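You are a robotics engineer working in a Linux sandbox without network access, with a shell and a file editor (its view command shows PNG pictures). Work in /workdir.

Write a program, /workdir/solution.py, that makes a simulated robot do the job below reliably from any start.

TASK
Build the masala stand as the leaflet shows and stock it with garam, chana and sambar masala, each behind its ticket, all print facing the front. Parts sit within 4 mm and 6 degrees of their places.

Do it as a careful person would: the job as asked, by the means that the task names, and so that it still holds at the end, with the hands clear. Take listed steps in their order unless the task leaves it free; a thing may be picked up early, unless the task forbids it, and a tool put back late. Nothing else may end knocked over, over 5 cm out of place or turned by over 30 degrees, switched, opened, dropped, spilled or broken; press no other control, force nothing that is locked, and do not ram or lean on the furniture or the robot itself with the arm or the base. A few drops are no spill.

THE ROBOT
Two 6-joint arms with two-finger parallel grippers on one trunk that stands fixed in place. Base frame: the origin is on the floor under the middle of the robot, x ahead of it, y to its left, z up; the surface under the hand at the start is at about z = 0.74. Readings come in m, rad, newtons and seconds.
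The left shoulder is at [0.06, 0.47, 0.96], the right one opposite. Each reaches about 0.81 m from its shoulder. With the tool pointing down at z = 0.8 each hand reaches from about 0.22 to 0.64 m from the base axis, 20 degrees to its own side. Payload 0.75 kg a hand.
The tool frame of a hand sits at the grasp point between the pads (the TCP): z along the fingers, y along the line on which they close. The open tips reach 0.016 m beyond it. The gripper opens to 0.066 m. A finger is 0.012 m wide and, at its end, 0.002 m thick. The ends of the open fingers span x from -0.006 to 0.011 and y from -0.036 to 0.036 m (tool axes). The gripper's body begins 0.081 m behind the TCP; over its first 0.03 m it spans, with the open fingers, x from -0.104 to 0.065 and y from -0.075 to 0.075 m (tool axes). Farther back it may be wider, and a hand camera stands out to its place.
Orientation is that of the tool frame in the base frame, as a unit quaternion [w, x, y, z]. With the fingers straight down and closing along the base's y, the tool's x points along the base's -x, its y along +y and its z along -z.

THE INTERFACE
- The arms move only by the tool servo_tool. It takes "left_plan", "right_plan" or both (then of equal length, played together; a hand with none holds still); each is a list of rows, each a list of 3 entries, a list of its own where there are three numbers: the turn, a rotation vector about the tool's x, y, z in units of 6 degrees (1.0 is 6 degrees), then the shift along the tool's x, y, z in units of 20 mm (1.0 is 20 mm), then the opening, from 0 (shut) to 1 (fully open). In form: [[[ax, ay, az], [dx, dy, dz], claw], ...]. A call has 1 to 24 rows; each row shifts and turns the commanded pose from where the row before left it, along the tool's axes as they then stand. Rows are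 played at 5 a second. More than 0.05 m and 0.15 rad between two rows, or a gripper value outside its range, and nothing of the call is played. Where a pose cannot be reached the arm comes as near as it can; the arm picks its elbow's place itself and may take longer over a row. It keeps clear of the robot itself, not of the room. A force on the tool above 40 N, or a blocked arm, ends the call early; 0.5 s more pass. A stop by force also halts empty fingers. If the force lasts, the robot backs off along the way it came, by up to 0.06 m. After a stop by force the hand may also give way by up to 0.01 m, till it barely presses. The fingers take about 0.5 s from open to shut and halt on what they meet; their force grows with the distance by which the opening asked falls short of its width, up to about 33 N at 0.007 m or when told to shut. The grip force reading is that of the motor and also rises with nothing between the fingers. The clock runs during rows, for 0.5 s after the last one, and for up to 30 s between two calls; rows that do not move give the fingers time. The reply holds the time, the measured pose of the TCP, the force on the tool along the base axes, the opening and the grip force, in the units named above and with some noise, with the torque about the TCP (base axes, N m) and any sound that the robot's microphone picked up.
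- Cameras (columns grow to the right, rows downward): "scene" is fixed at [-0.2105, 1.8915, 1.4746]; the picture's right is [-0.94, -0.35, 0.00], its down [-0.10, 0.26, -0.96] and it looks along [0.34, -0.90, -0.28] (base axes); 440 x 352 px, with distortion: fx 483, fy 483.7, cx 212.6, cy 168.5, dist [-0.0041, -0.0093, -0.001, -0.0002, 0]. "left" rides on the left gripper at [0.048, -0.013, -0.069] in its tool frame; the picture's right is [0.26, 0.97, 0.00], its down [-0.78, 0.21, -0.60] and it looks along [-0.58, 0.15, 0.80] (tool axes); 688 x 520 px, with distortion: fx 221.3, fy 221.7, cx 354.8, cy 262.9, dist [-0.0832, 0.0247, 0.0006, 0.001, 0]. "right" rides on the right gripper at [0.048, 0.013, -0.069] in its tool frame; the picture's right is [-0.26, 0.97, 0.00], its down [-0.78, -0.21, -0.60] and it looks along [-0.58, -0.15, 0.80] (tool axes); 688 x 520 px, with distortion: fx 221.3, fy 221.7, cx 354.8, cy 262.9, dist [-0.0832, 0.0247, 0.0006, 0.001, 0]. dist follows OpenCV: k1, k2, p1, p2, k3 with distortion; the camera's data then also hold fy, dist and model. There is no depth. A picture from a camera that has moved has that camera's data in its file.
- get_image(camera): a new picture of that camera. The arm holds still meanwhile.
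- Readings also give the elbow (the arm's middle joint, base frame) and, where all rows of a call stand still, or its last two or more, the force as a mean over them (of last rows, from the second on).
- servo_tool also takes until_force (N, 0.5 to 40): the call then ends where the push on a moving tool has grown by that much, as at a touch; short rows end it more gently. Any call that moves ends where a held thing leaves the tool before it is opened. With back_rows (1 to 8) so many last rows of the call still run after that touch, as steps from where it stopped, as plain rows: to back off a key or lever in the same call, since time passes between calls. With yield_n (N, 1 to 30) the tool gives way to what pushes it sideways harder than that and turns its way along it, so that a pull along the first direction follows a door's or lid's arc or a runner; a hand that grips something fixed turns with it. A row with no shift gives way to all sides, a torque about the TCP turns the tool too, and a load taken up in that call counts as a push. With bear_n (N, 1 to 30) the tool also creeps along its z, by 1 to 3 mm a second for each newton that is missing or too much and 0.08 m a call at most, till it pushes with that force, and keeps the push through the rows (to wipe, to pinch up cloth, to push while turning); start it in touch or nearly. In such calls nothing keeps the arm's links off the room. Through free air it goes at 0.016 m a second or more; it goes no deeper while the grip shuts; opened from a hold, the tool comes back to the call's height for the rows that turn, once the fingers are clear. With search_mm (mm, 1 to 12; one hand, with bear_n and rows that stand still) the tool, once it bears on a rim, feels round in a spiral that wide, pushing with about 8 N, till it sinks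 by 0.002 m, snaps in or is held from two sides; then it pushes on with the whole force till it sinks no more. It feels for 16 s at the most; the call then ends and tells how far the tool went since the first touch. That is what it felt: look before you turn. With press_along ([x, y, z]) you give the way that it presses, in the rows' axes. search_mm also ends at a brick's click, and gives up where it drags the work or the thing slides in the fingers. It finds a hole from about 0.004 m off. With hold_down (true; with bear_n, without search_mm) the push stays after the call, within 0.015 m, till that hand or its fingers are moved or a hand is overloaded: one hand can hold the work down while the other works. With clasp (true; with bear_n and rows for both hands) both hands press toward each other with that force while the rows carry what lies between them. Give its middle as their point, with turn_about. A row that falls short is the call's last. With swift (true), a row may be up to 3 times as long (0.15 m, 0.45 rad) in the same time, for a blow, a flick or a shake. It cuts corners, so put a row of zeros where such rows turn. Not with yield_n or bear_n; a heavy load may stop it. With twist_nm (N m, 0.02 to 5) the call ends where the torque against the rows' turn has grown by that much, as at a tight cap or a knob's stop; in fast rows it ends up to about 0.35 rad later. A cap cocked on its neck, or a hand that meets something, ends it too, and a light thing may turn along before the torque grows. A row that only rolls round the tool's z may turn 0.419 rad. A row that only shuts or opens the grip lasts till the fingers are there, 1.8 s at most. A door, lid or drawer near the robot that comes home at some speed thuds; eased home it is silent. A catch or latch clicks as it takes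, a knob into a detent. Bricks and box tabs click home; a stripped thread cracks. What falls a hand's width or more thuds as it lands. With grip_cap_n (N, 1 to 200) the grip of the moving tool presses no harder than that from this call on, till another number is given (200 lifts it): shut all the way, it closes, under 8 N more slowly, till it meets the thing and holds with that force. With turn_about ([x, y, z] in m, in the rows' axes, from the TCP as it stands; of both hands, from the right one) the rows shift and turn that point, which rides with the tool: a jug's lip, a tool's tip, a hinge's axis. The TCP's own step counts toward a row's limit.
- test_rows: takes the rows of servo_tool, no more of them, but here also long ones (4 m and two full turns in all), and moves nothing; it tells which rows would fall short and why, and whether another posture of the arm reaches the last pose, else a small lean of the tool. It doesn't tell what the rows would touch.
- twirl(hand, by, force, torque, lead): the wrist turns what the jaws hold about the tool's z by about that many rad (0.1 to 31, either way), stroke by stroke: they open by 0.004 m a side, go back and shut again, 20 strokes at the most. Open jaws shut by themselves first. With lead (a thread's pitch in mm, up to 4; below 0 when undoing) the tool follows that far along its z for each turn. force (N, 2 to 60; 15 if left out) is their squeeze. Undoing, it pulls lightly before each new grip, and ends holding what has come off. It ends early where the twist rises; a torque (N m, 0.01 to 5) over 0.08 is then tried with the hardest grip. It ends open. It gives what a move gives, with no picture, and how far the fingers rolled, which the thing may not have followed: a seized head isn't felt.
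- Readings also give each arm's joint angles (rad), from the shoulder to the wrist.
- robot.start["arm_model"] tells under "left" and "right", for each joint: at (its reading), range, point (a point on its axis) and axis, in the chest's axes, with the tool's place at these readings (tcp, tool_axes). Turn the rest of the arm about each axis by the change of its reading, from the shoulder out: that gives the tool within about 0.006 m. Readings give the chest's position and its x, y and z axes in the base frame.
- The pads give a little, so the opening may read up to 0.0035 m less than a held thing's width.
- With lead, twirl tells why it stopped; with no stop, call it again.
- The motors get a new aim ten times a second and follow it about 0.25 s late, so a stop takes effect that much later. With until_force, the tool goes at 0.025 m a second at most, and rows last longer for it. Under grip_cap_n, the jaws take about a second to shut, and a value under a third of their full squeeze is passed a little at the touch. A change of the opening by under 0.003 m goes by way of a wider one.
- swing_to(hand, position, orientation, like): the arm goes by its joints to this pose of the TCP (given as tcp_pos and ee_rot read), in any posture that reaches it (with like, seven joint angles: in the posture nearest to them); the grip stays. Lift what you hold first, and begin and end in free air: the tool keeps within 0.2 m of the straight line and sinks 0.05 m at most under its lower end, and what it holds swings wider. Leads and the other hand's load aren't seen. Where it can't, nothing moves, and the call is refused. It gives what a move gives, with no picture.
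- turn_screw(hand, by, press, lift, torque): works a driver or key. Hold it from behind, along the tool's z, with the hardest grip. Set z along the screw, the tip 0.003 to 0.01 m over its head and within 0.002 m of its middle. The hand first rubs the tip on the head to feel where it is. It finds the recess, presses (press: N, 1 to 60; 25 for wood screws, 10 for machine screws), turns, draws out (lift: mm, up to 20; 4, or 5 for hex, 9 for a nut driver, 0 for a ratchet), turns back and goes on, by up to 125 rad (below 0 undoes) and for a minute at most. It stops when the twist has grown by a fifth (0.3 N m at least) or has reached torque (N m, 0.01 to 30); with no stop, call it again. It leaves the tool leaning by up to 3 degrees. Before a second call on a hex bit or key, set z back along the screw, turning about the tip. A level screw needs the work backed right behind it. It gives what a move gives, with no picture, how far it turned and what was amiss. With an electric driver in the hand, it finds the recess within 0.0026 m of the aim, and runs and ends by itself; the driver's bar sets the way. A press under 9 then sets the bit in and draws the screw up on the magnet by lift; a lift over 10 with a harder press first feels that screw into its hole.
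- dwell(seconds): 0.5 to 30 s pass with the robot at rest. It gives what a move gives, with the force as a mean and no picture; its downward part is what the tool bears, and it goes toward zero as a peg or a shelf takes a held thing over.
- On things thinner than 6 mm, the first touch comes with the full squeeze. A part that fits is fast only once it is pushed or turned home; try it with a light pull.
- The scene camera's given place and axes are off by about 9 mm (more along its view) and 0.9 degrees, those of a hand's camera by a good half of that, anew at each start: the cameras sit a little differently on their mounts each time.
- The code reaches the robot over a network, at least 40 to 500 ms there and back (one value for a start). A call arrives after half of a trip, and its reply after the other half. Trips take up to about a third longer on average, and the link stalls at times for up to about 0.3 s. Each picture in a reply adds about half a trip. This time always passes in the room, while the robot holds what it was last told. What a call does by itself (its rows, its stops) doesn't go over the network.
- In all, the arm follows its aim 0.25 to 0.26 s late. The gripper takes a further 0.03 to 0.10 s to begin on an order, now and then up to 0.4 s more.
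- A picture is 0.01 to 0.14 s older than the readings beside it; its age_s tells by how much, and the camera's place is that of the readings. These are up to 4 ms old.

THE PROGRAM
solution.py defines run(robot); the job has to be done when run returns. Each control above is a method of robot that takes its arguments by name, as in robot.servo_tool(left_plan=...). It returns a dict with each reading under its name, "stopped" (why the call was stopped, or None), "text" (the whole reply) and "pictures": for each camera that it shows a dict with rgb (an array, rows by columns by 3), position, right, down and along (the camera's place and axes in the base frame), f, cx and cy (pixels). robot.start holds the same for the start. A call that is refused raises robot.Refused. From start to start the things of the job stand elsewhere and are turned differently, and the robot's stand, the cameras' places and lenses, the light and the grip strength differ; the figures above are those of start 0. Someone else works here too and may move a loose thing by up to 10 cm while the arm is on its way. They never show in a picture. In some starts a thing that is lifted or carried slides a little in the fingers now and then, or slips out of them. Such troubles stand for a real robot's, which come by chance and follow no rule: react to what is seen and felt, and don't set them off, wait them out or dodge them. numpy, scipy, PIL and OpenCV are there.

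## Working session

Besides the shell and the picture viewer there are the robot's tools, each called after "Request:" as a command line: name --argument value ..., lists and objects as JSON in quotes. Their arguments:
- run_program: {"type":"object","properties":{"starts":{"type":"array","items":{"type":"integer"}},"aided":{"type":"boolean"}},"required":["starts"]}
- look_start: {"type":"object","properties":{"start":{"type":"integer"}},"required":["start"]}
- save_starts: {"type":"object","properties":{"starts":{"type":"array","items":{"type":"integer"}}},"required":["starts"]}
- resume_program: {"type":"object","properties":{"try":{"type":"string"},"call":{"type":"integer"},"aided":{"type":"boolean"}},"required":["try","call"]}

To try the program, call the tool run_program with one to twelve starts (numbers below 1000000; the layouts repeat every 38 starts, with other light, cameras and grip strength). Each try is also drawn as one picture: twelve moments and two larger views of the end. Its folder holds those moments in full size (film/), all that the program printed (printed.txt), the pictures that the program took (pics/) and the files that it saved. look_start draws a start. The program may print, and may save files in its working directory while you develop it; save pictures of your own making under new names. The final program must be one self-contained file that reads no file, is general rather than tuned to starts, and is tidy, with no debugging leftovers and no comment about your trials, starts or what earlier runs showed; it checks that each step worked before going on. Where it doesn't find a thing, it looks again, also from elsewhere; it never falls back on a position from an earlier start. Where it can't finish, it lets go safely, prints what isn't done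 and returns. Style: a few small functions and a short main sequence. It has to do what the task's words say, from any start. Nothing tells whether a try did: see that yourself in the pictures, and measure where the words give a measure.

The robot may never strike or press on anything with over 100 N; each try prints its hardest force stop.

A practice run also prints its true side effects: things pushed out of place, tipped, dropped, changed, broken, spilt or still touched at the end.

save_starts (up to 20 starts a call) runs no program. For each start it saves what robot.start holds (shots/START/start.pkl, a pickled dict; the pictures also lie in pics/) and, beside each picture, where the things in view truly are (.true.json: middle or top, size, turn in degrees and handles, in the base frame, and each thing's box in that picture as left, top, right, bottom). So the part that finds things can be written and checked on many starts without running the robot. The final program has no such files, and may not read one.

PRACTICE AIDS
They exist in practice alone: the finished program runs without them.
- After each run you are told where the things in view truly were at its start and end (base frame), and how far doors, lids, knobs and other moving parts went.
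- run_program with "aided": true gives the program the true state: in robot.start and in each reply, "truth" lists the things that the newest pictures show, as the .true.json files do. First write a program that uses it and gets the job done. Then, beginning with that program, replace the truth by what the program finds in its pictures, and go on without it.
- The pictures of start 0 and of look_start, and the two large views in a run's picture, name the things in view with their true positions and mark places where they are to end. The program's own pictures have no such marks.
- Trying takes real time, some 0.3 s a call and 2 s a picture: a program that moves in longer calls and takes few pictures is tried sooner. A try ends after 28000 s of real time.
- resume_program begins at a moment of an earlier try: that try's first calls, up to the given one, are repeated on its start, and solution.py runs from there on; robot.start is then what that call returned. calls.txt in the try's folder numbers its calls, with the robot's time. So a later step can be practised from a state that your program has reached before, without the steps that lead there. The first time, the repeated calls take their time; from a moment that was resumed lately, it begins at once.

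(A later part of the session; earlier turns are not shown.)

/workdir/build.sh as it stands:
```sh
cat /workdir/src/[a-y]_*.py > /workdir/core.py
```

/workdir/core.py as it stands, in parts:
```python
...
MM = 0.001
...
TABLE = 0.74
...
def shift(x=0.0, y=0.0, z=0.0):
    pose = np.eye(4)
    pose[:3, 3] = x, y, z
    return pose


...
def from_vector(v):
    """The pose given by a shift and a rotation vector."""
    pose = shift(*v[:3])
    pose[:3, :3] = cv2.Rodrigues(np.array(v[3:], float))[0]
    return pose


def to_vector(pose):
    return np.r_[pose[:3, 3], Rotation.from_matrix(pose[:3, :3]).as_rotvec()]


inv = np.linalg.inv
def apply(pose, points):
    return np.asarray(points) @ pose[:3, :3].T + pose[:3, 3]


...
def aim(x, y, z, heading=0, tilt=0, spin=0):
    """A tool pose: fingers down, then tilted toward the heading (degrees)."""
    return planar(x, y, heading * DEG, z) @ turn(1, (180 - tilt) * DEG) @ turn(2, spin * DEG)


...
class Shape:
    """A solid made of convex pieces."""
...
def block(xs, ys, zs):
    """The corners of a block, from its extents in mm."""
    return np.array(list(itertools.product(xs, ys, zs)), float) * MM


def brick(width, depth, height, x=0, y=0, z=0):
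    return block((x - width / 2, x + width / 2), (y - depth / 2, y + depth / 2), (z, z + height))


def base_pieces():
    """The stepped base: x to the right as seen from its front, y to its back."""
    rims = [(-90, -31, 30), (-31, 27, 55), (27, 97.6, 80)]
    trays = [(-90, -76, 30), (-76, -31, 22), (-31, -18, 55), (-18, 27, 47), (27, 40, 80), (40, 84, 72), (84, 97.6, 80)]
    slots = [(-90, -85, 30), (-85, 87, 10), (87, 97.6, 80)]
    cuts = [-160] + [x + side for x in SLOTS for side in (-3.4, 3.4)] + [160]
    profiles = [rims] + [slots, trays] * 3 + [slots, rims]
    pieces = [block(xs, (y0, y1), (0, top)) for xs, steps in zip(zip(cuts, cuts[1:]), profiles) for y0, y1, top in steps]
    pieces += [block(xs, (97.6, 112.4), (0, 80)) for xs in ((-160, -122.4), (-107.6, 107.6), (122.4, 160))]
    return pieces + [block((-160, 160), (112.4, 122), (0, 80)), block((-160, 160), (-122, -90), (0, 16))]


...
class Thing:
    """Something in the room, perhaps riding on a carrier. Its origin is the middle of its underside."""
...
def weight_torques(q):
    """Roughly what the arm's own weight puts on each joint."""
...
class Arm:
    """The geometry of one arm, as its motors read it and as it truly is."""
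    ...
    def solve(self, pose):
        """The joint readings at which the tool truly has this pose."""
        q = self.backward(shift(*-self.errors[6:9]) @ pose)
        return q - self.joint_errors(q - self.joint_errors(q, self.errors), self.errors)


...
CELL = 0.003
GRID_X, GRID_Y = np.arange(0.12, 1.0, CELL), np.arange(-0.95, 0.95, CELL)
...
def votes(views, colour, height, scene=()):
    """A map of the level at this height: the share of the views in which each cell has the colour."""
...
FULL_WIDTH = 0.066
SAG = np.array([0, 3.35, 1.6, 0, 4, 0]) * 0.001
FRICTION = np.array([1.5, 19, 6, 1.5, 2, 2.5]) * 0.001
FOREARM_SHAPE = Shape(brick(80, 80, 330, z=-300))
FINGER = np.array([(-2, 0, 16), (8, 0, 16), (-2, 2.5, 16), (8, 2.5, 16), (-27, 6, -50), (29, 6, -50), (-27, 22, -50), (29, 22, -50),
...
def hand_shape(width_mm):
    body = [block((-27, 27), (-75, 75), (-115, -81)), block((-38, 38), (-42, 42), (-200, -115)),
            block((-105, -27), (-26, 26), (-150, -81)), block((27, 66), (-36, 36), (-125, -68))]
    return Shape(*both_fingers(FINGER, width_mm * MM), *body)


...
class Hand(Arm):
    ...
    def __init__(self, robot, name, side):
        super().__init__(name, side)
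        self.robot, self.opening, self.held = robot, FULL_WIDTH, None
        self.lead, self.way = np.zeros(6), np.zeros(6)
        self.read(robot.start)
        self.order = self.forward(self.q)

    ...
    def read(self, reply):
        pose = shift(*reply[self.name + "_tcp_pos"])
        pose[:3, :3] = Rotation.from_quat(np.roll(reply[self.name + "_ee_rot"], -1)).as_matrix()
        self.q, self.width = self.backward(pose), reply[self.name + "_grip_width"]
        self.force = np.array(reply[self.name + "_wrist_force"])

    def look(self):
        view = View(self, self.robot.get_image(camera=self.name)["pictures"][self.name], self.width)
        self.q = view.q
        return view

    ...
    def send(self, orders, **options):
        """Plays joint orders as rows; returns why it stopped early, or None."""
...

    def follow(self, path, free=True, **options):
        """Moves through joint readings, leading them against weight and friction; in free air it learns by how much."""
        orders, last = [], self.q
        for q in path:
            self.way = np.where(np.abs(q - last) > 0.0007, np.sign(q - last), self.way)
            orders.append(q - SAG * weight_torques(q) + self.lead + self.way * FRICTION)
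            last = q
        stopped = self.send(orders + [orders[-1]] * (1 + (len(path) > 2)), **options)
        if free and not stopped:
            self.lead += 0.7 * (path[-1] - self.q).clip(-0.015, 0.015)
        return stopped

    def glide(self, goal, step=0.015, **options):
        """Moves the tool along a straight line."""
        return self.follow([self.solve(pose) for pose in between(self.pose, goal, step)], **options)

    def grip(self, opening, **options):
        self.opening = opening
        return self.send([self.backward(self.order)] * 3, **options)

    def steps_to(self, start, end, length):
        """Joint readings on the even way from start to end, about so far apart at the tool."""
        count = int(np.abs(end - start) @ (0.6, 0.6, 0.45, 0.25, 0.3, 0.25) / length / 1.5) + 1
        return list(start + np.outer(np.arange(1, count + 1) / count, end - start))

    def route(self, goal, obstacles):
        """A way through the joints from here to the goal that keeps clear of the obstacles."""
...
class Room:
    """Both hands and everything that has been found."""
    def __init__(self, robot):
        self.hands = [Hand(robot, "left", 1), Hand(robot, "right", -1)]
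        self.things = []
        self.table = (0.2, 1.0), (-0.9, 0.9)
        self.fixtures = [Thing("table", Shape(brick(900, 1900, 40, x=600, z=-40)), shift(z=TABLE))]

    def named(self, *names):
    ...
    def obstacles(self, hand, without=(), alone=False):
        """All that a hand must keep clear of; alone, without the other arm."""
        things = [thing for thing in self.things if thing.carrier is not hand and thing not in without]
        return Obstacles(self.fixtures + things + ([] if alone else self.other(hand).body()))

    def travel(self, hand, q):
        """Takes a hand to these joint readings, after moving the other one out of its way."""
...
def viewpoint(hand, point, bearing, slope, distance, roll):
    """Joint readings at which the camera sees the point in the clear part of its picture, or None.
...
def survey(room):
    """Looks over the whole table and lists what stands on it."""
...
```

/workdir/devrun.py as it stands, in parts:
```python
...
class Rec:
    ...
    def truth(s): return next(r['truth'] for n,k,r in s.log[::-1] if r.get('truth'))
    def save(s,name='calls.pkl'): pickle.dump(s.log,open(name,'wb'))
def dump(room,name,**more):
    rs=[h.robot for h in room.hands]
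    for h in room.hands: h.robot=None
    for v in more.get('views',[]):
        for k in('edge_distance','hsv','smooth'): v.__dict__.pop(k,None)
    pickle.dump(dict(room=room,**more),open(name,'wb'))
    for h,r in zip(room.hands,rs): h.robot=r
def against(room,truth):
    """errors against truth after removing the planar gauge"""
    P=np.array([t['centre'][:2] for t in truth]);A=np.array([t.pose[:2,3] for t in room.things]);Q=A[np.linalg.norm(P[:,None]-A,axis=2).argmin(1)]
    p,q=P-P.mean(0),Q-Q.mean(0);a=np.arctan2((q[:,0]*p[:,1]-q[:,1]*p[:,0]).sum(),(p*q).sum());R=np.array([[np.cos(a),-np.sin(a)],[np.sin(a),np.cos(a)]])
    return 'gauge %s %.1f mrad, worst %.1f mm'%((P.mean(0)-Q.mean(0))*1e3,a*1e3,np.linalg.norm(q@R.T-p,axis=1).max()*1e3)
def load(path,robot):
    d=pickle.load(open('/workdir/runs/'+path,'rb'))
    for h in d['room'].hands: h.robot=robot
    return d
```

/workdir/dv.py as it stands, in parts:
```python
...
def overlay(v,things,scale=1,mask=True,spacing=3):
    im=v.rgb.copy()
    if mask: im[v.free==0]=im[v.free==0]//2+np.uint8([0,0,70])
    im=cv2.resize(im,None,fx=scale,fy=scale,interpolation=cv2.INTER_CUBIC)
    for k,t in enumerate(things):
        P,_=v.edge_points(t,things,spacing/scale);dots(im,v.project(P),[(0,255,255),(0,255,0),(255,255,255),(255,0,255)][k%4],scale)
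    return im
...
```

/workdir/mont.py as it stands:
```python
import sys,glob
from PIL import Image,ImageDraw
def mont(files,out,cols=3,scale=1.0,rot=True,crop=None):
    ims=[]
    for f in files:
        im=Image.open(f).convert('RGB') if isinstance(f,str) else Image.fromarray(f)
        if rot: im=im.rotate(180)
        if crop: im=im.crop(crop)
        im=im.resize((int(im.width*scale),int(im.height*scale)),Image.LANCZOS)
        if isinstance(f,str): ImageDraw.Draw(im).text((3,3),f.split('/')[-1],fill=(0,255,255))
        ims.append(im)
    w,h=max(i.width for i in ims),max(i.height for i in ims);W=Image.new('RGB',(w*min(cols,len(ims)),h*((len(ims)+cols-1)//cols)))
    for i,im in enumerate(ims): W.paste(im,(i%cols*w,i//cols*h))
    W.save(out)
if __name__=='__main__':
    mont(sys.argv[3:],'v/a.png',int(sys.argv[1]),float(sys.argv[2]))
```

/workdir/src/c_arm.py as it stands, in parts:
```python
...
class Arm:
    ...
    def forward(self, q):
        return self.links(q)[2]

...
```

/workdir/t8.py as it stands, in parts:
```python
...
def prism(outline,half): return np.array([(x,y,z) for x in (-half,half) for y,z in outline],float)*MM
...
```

```bash
cd /workdir && python3 - <<'E'
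from dv import *
D=pickle.load(open('runs/014_start11/data.pkl','rb'));a=Arm('right',-1)
for k in (0,3):
  for tag,q0,o,q1 in D[5+6*k::36]:
    A,B=a.forward(o[-1]),a.forward(q1);print(k,tag,(o[-1]-q1)*1e3,(A-B)[:3,3]*1e3,to_vector(A@inv(B))[3:]*1e3)
E
cat dev.py | head -40
```

```text
0 A [  1.7   0.1  19.3  -5.3 -13.1  -1. ] [-1.1 -1.4 -5.9] [-8.2  0.7  2.4]
0 B [ 8.1  9.4  1.2 -9.6  1.   8.7] [-1.7  1.2 -5. ] [-15.    1.9   0.2]
0 C [ 21.2 -19.8   0.3  -9.5   2.9  19.9] [-7.1  4.9  9.4] [  5.1 -16.9   2. ]
0 A [ 19.8  16.1 -13.   -6.4  16.1  16.4] [-6.1  5.8 -4.1] [-18.5   9.7   4.7]
0 B [ 19.8 -26.7  -3.8  -7.    8.9  17.1] [-7.3  4.4 14.1] [ 10.5 -18.9   3.5]
0 C [ 19.5 -22.8   0.4  -6.    5.4  13.4] [-7.4  4.3 10.9] [  7.9 -15.2   6.7]
3 A [ 10.  -21.8  10.7 -13.5 -12.3  12.1] [-1.5  0.   3.3] [ -7.5 -24.9   0. ]
3 B [ 18.4   5.1  14.8 -17.  -16.   19.4] [-1.2  2.  -6. ] [-16.9   1.1   2.2]
3 C [ 37.9  -2.8  -1.2 -20.8  12.4  35.7] [-4.3  6.5  0.9] [-20.8   5.3   6.8]
3 A [ 36.9   2.7   1.8 -20.3  14.7  41.1] [-5.2  6.1 -1.6] [-23.1  16.1   0.9]
3 B [ 33.6  -5.8   2.7 -25.2  12.3  31.6] [-4.9  4.2  0.6] [-25.5   4.9   8. ]
3 C [ 34.3   7.8  -4.9 -24.8  14.8  36.7] [-2.9  4.9 -1.2] [-26.7  13.5   3.2]
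from kin import *
import pickle
np.set_printoptions(precision=4,suppress=True,linewidth=200)
class Bot:
    def __init__(s,robot):
        s.robot=robot;s.r=robot.start;s.cmd={h:pose(s.r,h) for h in SG};s.g={h:1.0 for h in SG};s.log=[]
    def rec(s,kind,h,r):
        s.r=s.r if kind=='pic' else r;s.log.append(dict(kind=kind,h=h,cmd={k:v.copy() for k,v in s.cmd.items()},r=r));return r
    def swing(s,h,T):
        q=ik(h,T)
        if q is None: print('no ik',h,T[:3,3]);return None
        try: r=s.robot.swing_to(hand=h,position=T[:3,3].tolist(),orientation=q_of(T[:3,:3]),like=[float(x) for x in np.insert(q,2,0)])
        except s.robot.Refused as e: print('refused',e);return None
        s.cmd[h]=T.copy();return s.rec('swing',h,r)
    def rows(s,h,Ts,g=None,**k):
        if g is not None: s.g[h]=g
        rows=[];c=s.cmd[h]
        for T in Ts:
            d=inv(c)@T;rows.append([(rv(d[:3,:3])/(6*D)).tolist(),(d[:3,3]/0.02).tolist(),s.g[h]]);c=T
        r=s.robot.servo_tool(**{h+'_plan':rows},**k);s.cmd[h]=c.copy()
        if r['stopped']: print('STOP',r['stopped'])
        return s.rec('rows',h,r)
    def line(s,h,T,g=None,step=0.02,**k):
        c=s.cmd[h];w=rv(c[:3,:3].T@T[:3,:3]);n=int(max(1,np.ceil(np.linalg.norm(T[:3,3]-c[:3,3])/step),np.ceil(np.linalg.norm(w)/0.12)))
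        Ts=[T_(c[:3,:3]@ex(w*i/n),c[:3,3]+(T[:3,3]-c[:3,3])*i/n) for i in range(1,n+1)]
        for i in range(0,n,24): r=s.rows(h,Ts[i:i+24],g,**k)
        return r
    def fix(s,h,T,n=3):
        for i in range(n):
            P=pose(s.r,h);c=s.cmd[h];s.line(h,T_(T[:3,:3]@P[:3,:3].T@c[:3,:3],c[:3,3]+0.8*(T[:3,3]-P[:3,3])))
    def grip(s,h,g,**k): return s.rows(h,[s.cmd[h]]*2,g,**k)
    def pic(s,h): return s.rec('pic',h,s.robot.get_image(camera=h))
    def save(s): pickle.dump(s.log,open('log.pkl','wb'))
def tool(p,yaw=0,tilt=0,spin=0): return T_(rz(yaw*D)@ry(-tilt*D)@DOWN@rz(spin*D),p)
```

```bash
cd /workdir && python3 - <<'E'
p='src/g_hand.py';s=open(p).read()
s=s.replace('''SAG = np.array([0, 3.35, 1.6, 0, 4, 0]) * 0.001
FRICTION = np.array([1.5, 19, 6, 1.5, 2, 2.5]) * 0.001
''','''FRICTION = np.array([1.5, 8.5, 6, 1.5, 2, 2.5]) * 0.001
SAG = np.array([0, 1.15, 0.6, 0, 3, 0]) * 0.001
LOAD_FRICTION = np.array([0, 1.15, 0, 0, 0, 0]) * 0.001
''')
s=s.replace("        self.lead, self.way = np.zeros(6), np.zeros(6)\n","        self.way = np.zeros(6)\n")
a=s.index("    def follow");b=s.index("    def glide")
s=s[:a]+'''    def order_for(self, q):
        """The order that brings each joint to q against its weight and, the way it now moves, its friction."""
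        return q + self.way * FRICTION + (self.way * LOAD_FRICTION - SAG) * weight_torques(q)

    def follow(self, path, free=True, **options):
        """Moves through joint readings. In free air, where it ends up tells where its order really stands."""
        orders, last = [], self.q
        for q in path:
            self.way = np.where(np.abs(q - last) > np.minimum(FRICTION / 2, 0.0025), np.sign(q - last), self.way)
            orders.append(self.order_for(q))
            last = q
        stopped = self.send(orders + [orders[-1]] * (1 + (len(path) > 2)), **options)
        if free and not stopped:
            self.order = self.order @ from_vector(0.65 * to_vector(inv(self.order) @ self.forward(self.order_for(self.q))))
        return stopped

'''+s[b:]
open(p,'w').write(s)
E
sh build.sh
cat > solution.py <<'E'
import sys,time; sys.path.insert(0,'/workdir')
from core import *
from devrun import *
def run(robot):
    robot=Rec(robot);d=load('010_start11/survey.pkl',robot);room=d['room'];L,R=room.hands
    for h in room.hands: h.way=np.zeros(6)
    h=R;V=[]
    def err(g): return np.r_[h.pose[:3,3]-g[:3,3],to_vector(h.pose@inv(g))[3:]]*1e3
    P=(aim(.40,-.14,.98,0,0),aim(.50,-.05,.98,90,35),aim(.48,.0,.98,90,45),aim(.35,-.4,1.0,0,0),aim(.6,-.3,1.0,0,30));E=[]
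    for pose in P*2:
        room.travel(h,h.solve(shift(z=.025)@pose));e=[err(shift(z=.025)@pose)]
        for z in (18,12,6,0,0): g=shift(z=z*MM)@pose;h.glide(g);e.append(err(g))
        E.append(e)
    e=np.array(E);print(np.c_[np.sqrt((e**2).mean(0)),np.abs(e).max(0)])
    R.grip(.04);L.grip(.002)
    room.travel(R,R.solve(aim(.38,-.15,1.05,0,0)))
    for spin in (0,90,180,-90):
        R.follow(R.steps_to(R.q,R.solve(aim(.38,-.15,1.05,0,0,spin)),.04))
        if spin==0: L.follow(L.route(viewpoint(L,np.array([.38,-.15,1.13]),0,88,.27,0),room.obstacles(L)))
        v=L.look();V.append((v,R.pose,R.width))
    dump(room,'hand.pkl',views=[v for v,_,_ in V],V=V)
E
```

```text
(no output)
```

Request:
resume_program --try "010_start11" --call 67 --aided true

```text
start 11: the program crashed; ended at 271 s after 67 calls; force stops 0; side effects: none; picture: runs/015_start11/film.png
truly, at the start (base frame, m): stepped stand base middle [0.565, -0.009, 0.78], turned 85.0 degrees; lane divider middle [0.571, -0.215, 0.802], turned -91.0 degrees; lane divider middle [0.57, -0.251, 0.802], turned -91.0 degrees; lane divider middle [0.57, -0.287, 0.802], turned -91.0 degrees; lane divider middle [0.569, -0.323, 0.802], turned -91.0 degrees; header post middle [0.516, -0.442, 0.838], turned -93.0 degrees; header post middle [0.566, -0.445, 0.838], turned -93.0 degrees; header sign middle [0.394, -0.052, 0.775], turned -92.0 degrees; ticket rail middle [0.326, -0.016, 0.75], turned -90.0 degrees; price ticket middle [0.383, -0.284, 0.767], turned -82.0 degrees; price ticket middle [0.423, -0.279, 0.767], turned -82.0 degrees; price ticket middle [0.343, -0.29, 0.767], turned -82.0 degrees; organic chana masala box middle [0.341, 0.215, 0.795], turned -32.0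 degrees; organic garam masala box middle [0.322, 0.382, 0.795], turned 102.0 degrees; organic sambar masala box middle [0.602, 0.485, 0.795], turned 177.0 degrees; organic garam masala box middle [0.483, 0.255, 0.795], turned -89.0 degrees
truly, at the end (base frame, m): stepped stand base middle [0.565, -0.009, 0.78], turned 85.0 degrees; lane divider middle [0.571, -0.215, 0.802], turned -91.0 degrees; lane divider middle [0.57, -0.251, 0.802], turned -91.0 degrees; lane divider middle [0.57, -0.287, 0.802], turned -91.0 degrees; lane divider middle [0.569, -0.323, 0.802], turned -91.0 degrees; header post middle [0.516, -0.442, 0.838], turned -93.0 degrees; header post middle [0.566, -0.445, 0.838], turned -93.0 degrees; header sign middle [0.394, -0.052, 0.775], turned -92.0 degrees; ticket rail middle [0.326, -0.016, 0.75], turned -90.0 degrees; price ticket middle [0.383, -0.284, 0.767], turned -82.0 degrees; price ticket middle [0.423, -0.279, 0.767], turned -82.0 degrees; price ticket middle [0.343, -0.29, 0.767], turned -82.0 degrees; organic chana masala box middle [0.341, 0.215, 0.795], turned -32.0 degrees; organic garam masala box middle [0.322, 0.382, 0.795], turned 102.0 degrees; organic sambar masala box middle [0.602, 0.485, 0.795], turned 177.0 degrees; organic garam masala box middle [0.483, 0.255, 0.795], turned -89.0 degrees
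[[ 1.2  1.1  3.2 10.   6.5  3.   2.9  1.8  8.8 15.3 13.7  5.8]
 [ 1.3  0.6  3.   4.2  3.7  2.5  2.5  1.2  5.8  7.   6.9  4. ]
 [ 0.8  0.5  2.   3.6  3.8  2.   1.2  0.8  3.1  5.5  5.6  3. ]
 [ 0.5  0.5  1.8  4.2  4.8  2.1  0.6  0.9  3.8  8.1  7.6  4.8]
 [ 0.7  0.5  1.4  3.2  3.1  2.2  1.8  0.8  3.1  8.2  5.7  5.5]
 [ 0.6  0.4  1.4  1.8  3.3  3.1  1.   0.9  2.5  4.2  6.4  6.7]]
Traceback (most recent call last):
  File "solution.py", line 19, in run
    if spin==0: L.follow(L.route(viewpoint(L,np.array([.38,-.15,1.13]),0,88,.27,0),room.obstacles(L)))
                         ~~~~~~~^^^^^^^^^^^^^^^^^^^^^^^^^^^^^^^^^^^^^^^^^^^^^^^^^^^^^^^^^^^^^^^^^^^^^
  File "/workdir/core.py", line 733, in route
    room = gap(self.q), gap(goal)
                        ~~~^^^^^^
  File "/workdir/core.py", line 732, in <lambda>
    gap = lambda q: obstacles.gap(self.solids(q, self.width, load))
                                  ~~~~~~~~~~~^^^^^^^^^^^^^^^^^^^^^
  File "/workdir/core.py", line 679, in solids
    _, wrist, tool = shift(*self.errors[6:9]) @ self.links(q + self.joint_errors(q, self.errors))
                                                               ~~~~~~~~~~~~~~~~~^^^^^^^^^^^^^^^^
  File "/workdir/core.py", line 234, in joint_errors
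    return errors[:6] + np.array([0, errors[9], errors[10], 0, errors[11], 0]) * weight_torques(q)
                                                                                 ~~~~~~~~~~~~~~^^^
  File "/workdir/core.py", line 195, in weight_torques
    rise = q[1] + q[2]
           ~^^^
TypeError: 'NoneType' object is not subscriptable
```

```bash
cd /workdir && cat > solution.py <<'E'
import sys,time; sys.path.insert(0,'/workdir')
from core import *
from devrun import *
def run(robot):
    robot=Rec(robot);d=load('010_start11/survey.pkl',robot);room=d['room'];L,R=room.hands
    for h in room.hands: h.way=np.zeros(6)
    V=[];R.grip(.04);L.grip(.002)
    room.travel(R,R.solve(aim(.38,-.15,1.0,0,0)))
    q=next(q for sl in (80,75,70,65,60) for b in (-20,-10,0,-30) if (q:=viewpoint(L,np.array([.38,-.15,1.08]),b,sl,.27,0)) is not None)
    L.follow(L.route(q,room.obstacles(L)))
    for spin in (-20,70,160,-110):
        R.follow(R.steps_to(R.q,R.solve(aim(.38,-.15,1.0,0,0,spin)),.04))
        v=L.look();V.append((v,R.pose,R.width))
    dump(room,'hand.pkl',views=[v for v,_,_ in V],V=V)
E
cat > t14.py <<'E'
from dv import *
d=pickle.load(open(sorted(glob.glob('runs/*/hand.pkl'))[-1],'rb'));ims=[]
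for v,T,w in d['V']:
    v.rgb=np.uint8(255*(v.rgb/255.)**.55)
    ims.append(overlay(v,[Thing('h',hand_shape(40),T)],2,False,8)[0:640,380:1040])
mont(ims,'v/a.png',2,1)
E
```

```text
(no output)
```

Request:
resume_program --try "010_start11" --call 67 --aided true

```text
start 11: the program ran to its end; ended at 198 s after 15 calls; force stops 0; side effects: none; picture: runs/016_start11/film.png
truly, at the start (base frame, m): stepped stand base middle [0.565, -0.009, 0.78], turned 85.0 degrees; lane divider middle [0.571, -0.215, 0.802], turned -91.0 degrees; lane divider middle [0.57, -0.251, 0.802], turned -91.0 degrees; lane divider middle [0.57, -0.287, 0.802], turned -91.0 degrees; lane divider middle [0.569, -0.323, 0.802], turned -91.0 degrees; header post middle [0.516, -0.442, 0.838], turned -93.0 degrees; header post middle [0.566, -0.445, 0.838], turned -93.0 degrees; header sign middle [0.394, -0.052, 0.775], turned -92.0 degrees; ticket rail middle [0.326, -0.016, 0.75], turned -90.0 degrees; price ticket middle [0.383, -0.284, 0.767], turned -82.0 degrees; price ticket middle [0.423, -0.279, 0.767], turned -82.0 degrees; price ticket middle [0.343, -0.29, 0.767], turned -82.0 degrees; organic chana masala box middle [0.341, 0.215, 0.795], turned -32.0 degrees; organic garam masala box middle [0.322, 0.382, 0.795], turned 102.0 degrees; organic sambar masala box middle [0.602, 0.485, 0.795], turned 177.0 degrees; organic garam masala box middle [0.483, 0.255, 0.795], turned -89.0 degrees
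truly, at the end (base frame, m): stepped stand base middle [0.565, -0.009, 0.78], turned 85.0 degrees; lane divider middle [0.571, -0.215, 0.802], turned -91.0 degrees; lane divider middle [0.57, -0.251, 0.802], turned -91.0 degrees; lane divider middle [0.57, -0.287, 0.802], turned -91.0 degrees; lane divider middle [0.569, -0.323, 0.802], turned -91.0 degrees; header post middle [0.516, -0.442, 0.838], turned -93.0 degrees; header post middle [0.566, -0.445, 0.838], turned -93.0 degrees; header sign middle [0.394, -0.052, 0.775], turned -92.0 degrees; ticket rail middle [0.326, -0.016, 0.75], turned -90.0 degrees; price ticket middle [0.383, -0.284, 0.767], turned -82.0 degrees; price ticket middle [0.423, -0.279, 0.767], turned -82.0 degrees; price ticket middle [0.343, -0.29, 0.767], turned -82.0 degrees; organic chana masala box middle [0.341, 0.215, 0.795], turned -32.0 degrees; organic garam masala box middle [0.322, 0.382, 0.795], turned 102.0 degrees; organic sambar masala box middle [0.602, 0.485, 0.795], turned 177.0 degrees; organic garam masala box middle [0.483, 0.255, 0.795], turned -89.0 degrees
```

```bash
cd /workdir && python3 t14.py
```

```text
(no output)
```

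View /workdir/v/a.png

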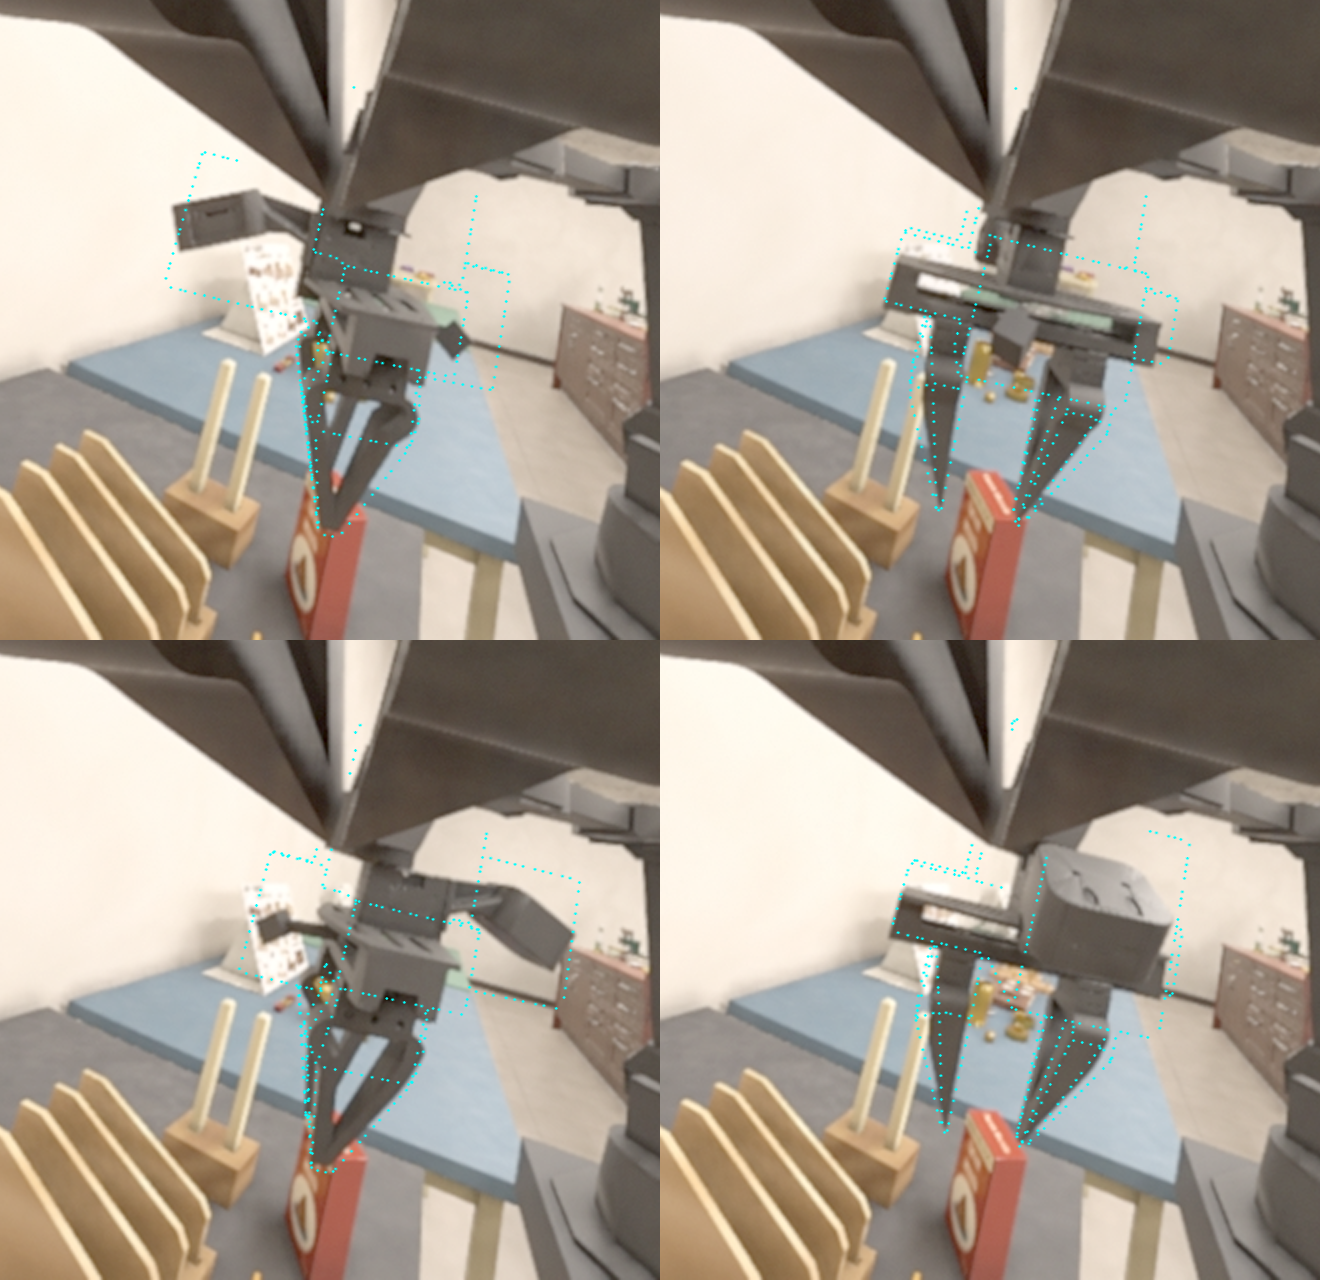

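```bash
cd /workdir && cat > t15.py <<'E'
from dv import *
ims=[]
for s in (11,20):
    d=pickle.load(open(f'runs/010_start{s}/survey.pkl','rb'));room,views=d['room'],d['views']
    c=votes(views,'table',0);im=np.dstack([votes(views,'paper',0.01),c,votes(views,'paper',0.12)]);im=np.uint8(im*255).copy()
    for t in room.things:
        o=(apply(t.pose,t.shape.corners)[:,1::-1]-(GRID_Y[0],GRID_X[0]))/CELL
        cv2.polylines(im,[cv2.convexHull(o.round().astype(np.int32))],True,(255,255,0))
    ims.append(im)
mont(ims,'v/a.png',1,1.6)
E
python3 t15.py
```

```text
(no output)
```

View /workdir/v/a.png

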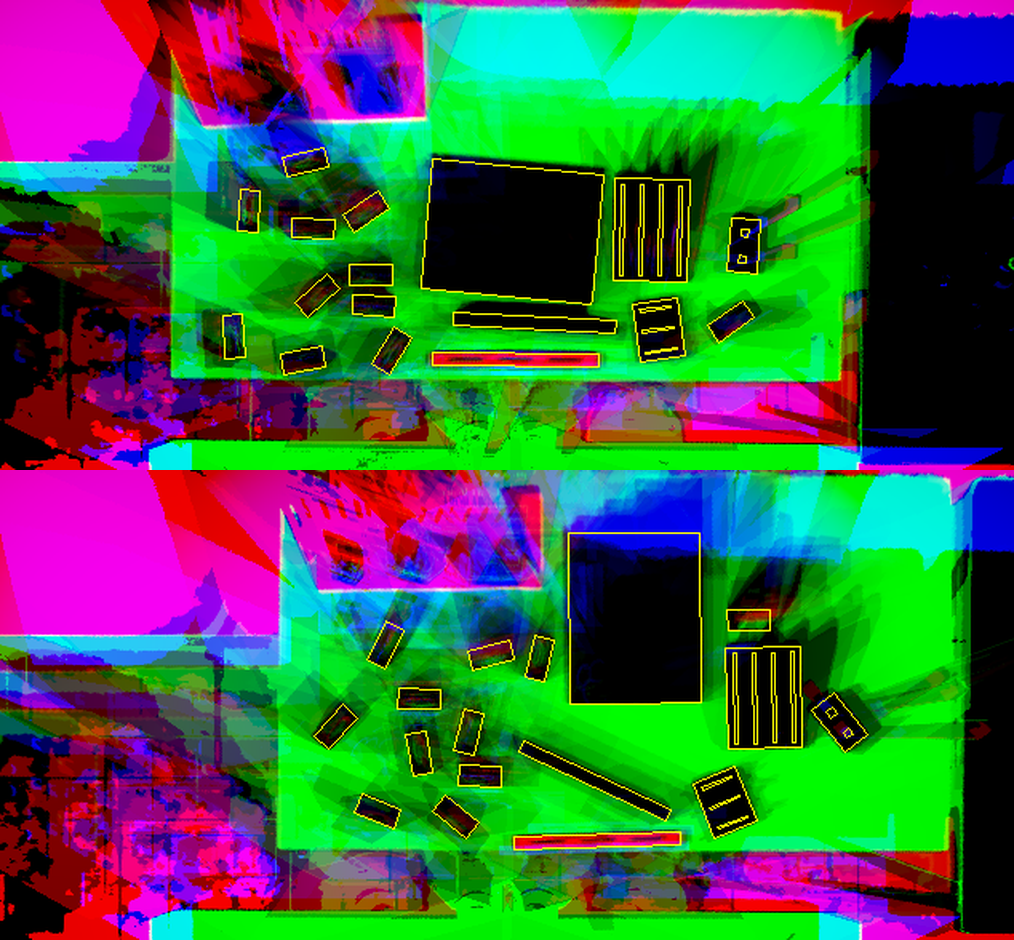

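```bash
cd /workdir && python3 - <<'E'
p='src/g_hand.py';s=open(p).read()
a=s.index("    body = [block((-27, 27), (-75, 75)");b=s.index("    return Shape(*both_fingers")
s=s[:a]+'''    body = [block((-30, 27), (-75, 75), (-115, -81)), block((-35, 35), (-38, 38), (-200, -115)),
            prism((-24, 24), (-27, -115), (-27, -150), (-105, -150), (-105, -97)),
            prism((-26, 26), (27, -81), (27, -105), (66, -105), (68, -78), (56, -62), (40, -72))]
'''+s[b:]
open(p,'w').write(s)
p='src/b_shapes.py';s=open(p).read()
s=s.replace('''def base_pieces():''','''def prism(ys, *outline):
    """The corners of a plate, from its outline in x and z, in mm."""
    return np.array([(x, y, z) for x, z in outline for y in ys]) * MM


def base_pieces():''')
open(p,'w').write(s)
p='src/h_room.py';s=open(p).read()
s=s.replace('''shift(z=TABLE))]
''','''shift(z=TABLE)),
                         Thing("mast", Shape(brick(300, 130, 900, x=-70)), shift(z=TABLE))]
''')
open(p,'w').write(s)
E
sh build.sh; cat > solution.py <<'E'
import sys,time; sys.path.insert(0,'/workdir')
from core import *
from devrun import *
def run(robot):
    robot=Rec(robot);room=Room(robot);t=time.time()
    try:
        views=survey(room);truth={(t['name'],tuple(t['centre'])):t for n,k,r in robot.log for t in r.get('truth') or []}
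        dump(room,'survey.pkl',views=views,truth=list(truth.values()))
        print(len(views),len(room.things),against(room,robot.start['truth']),round(time.time()-t))
    except Exception: traceback.print_exc();robot.save()
E
```

```text
(no output)
```

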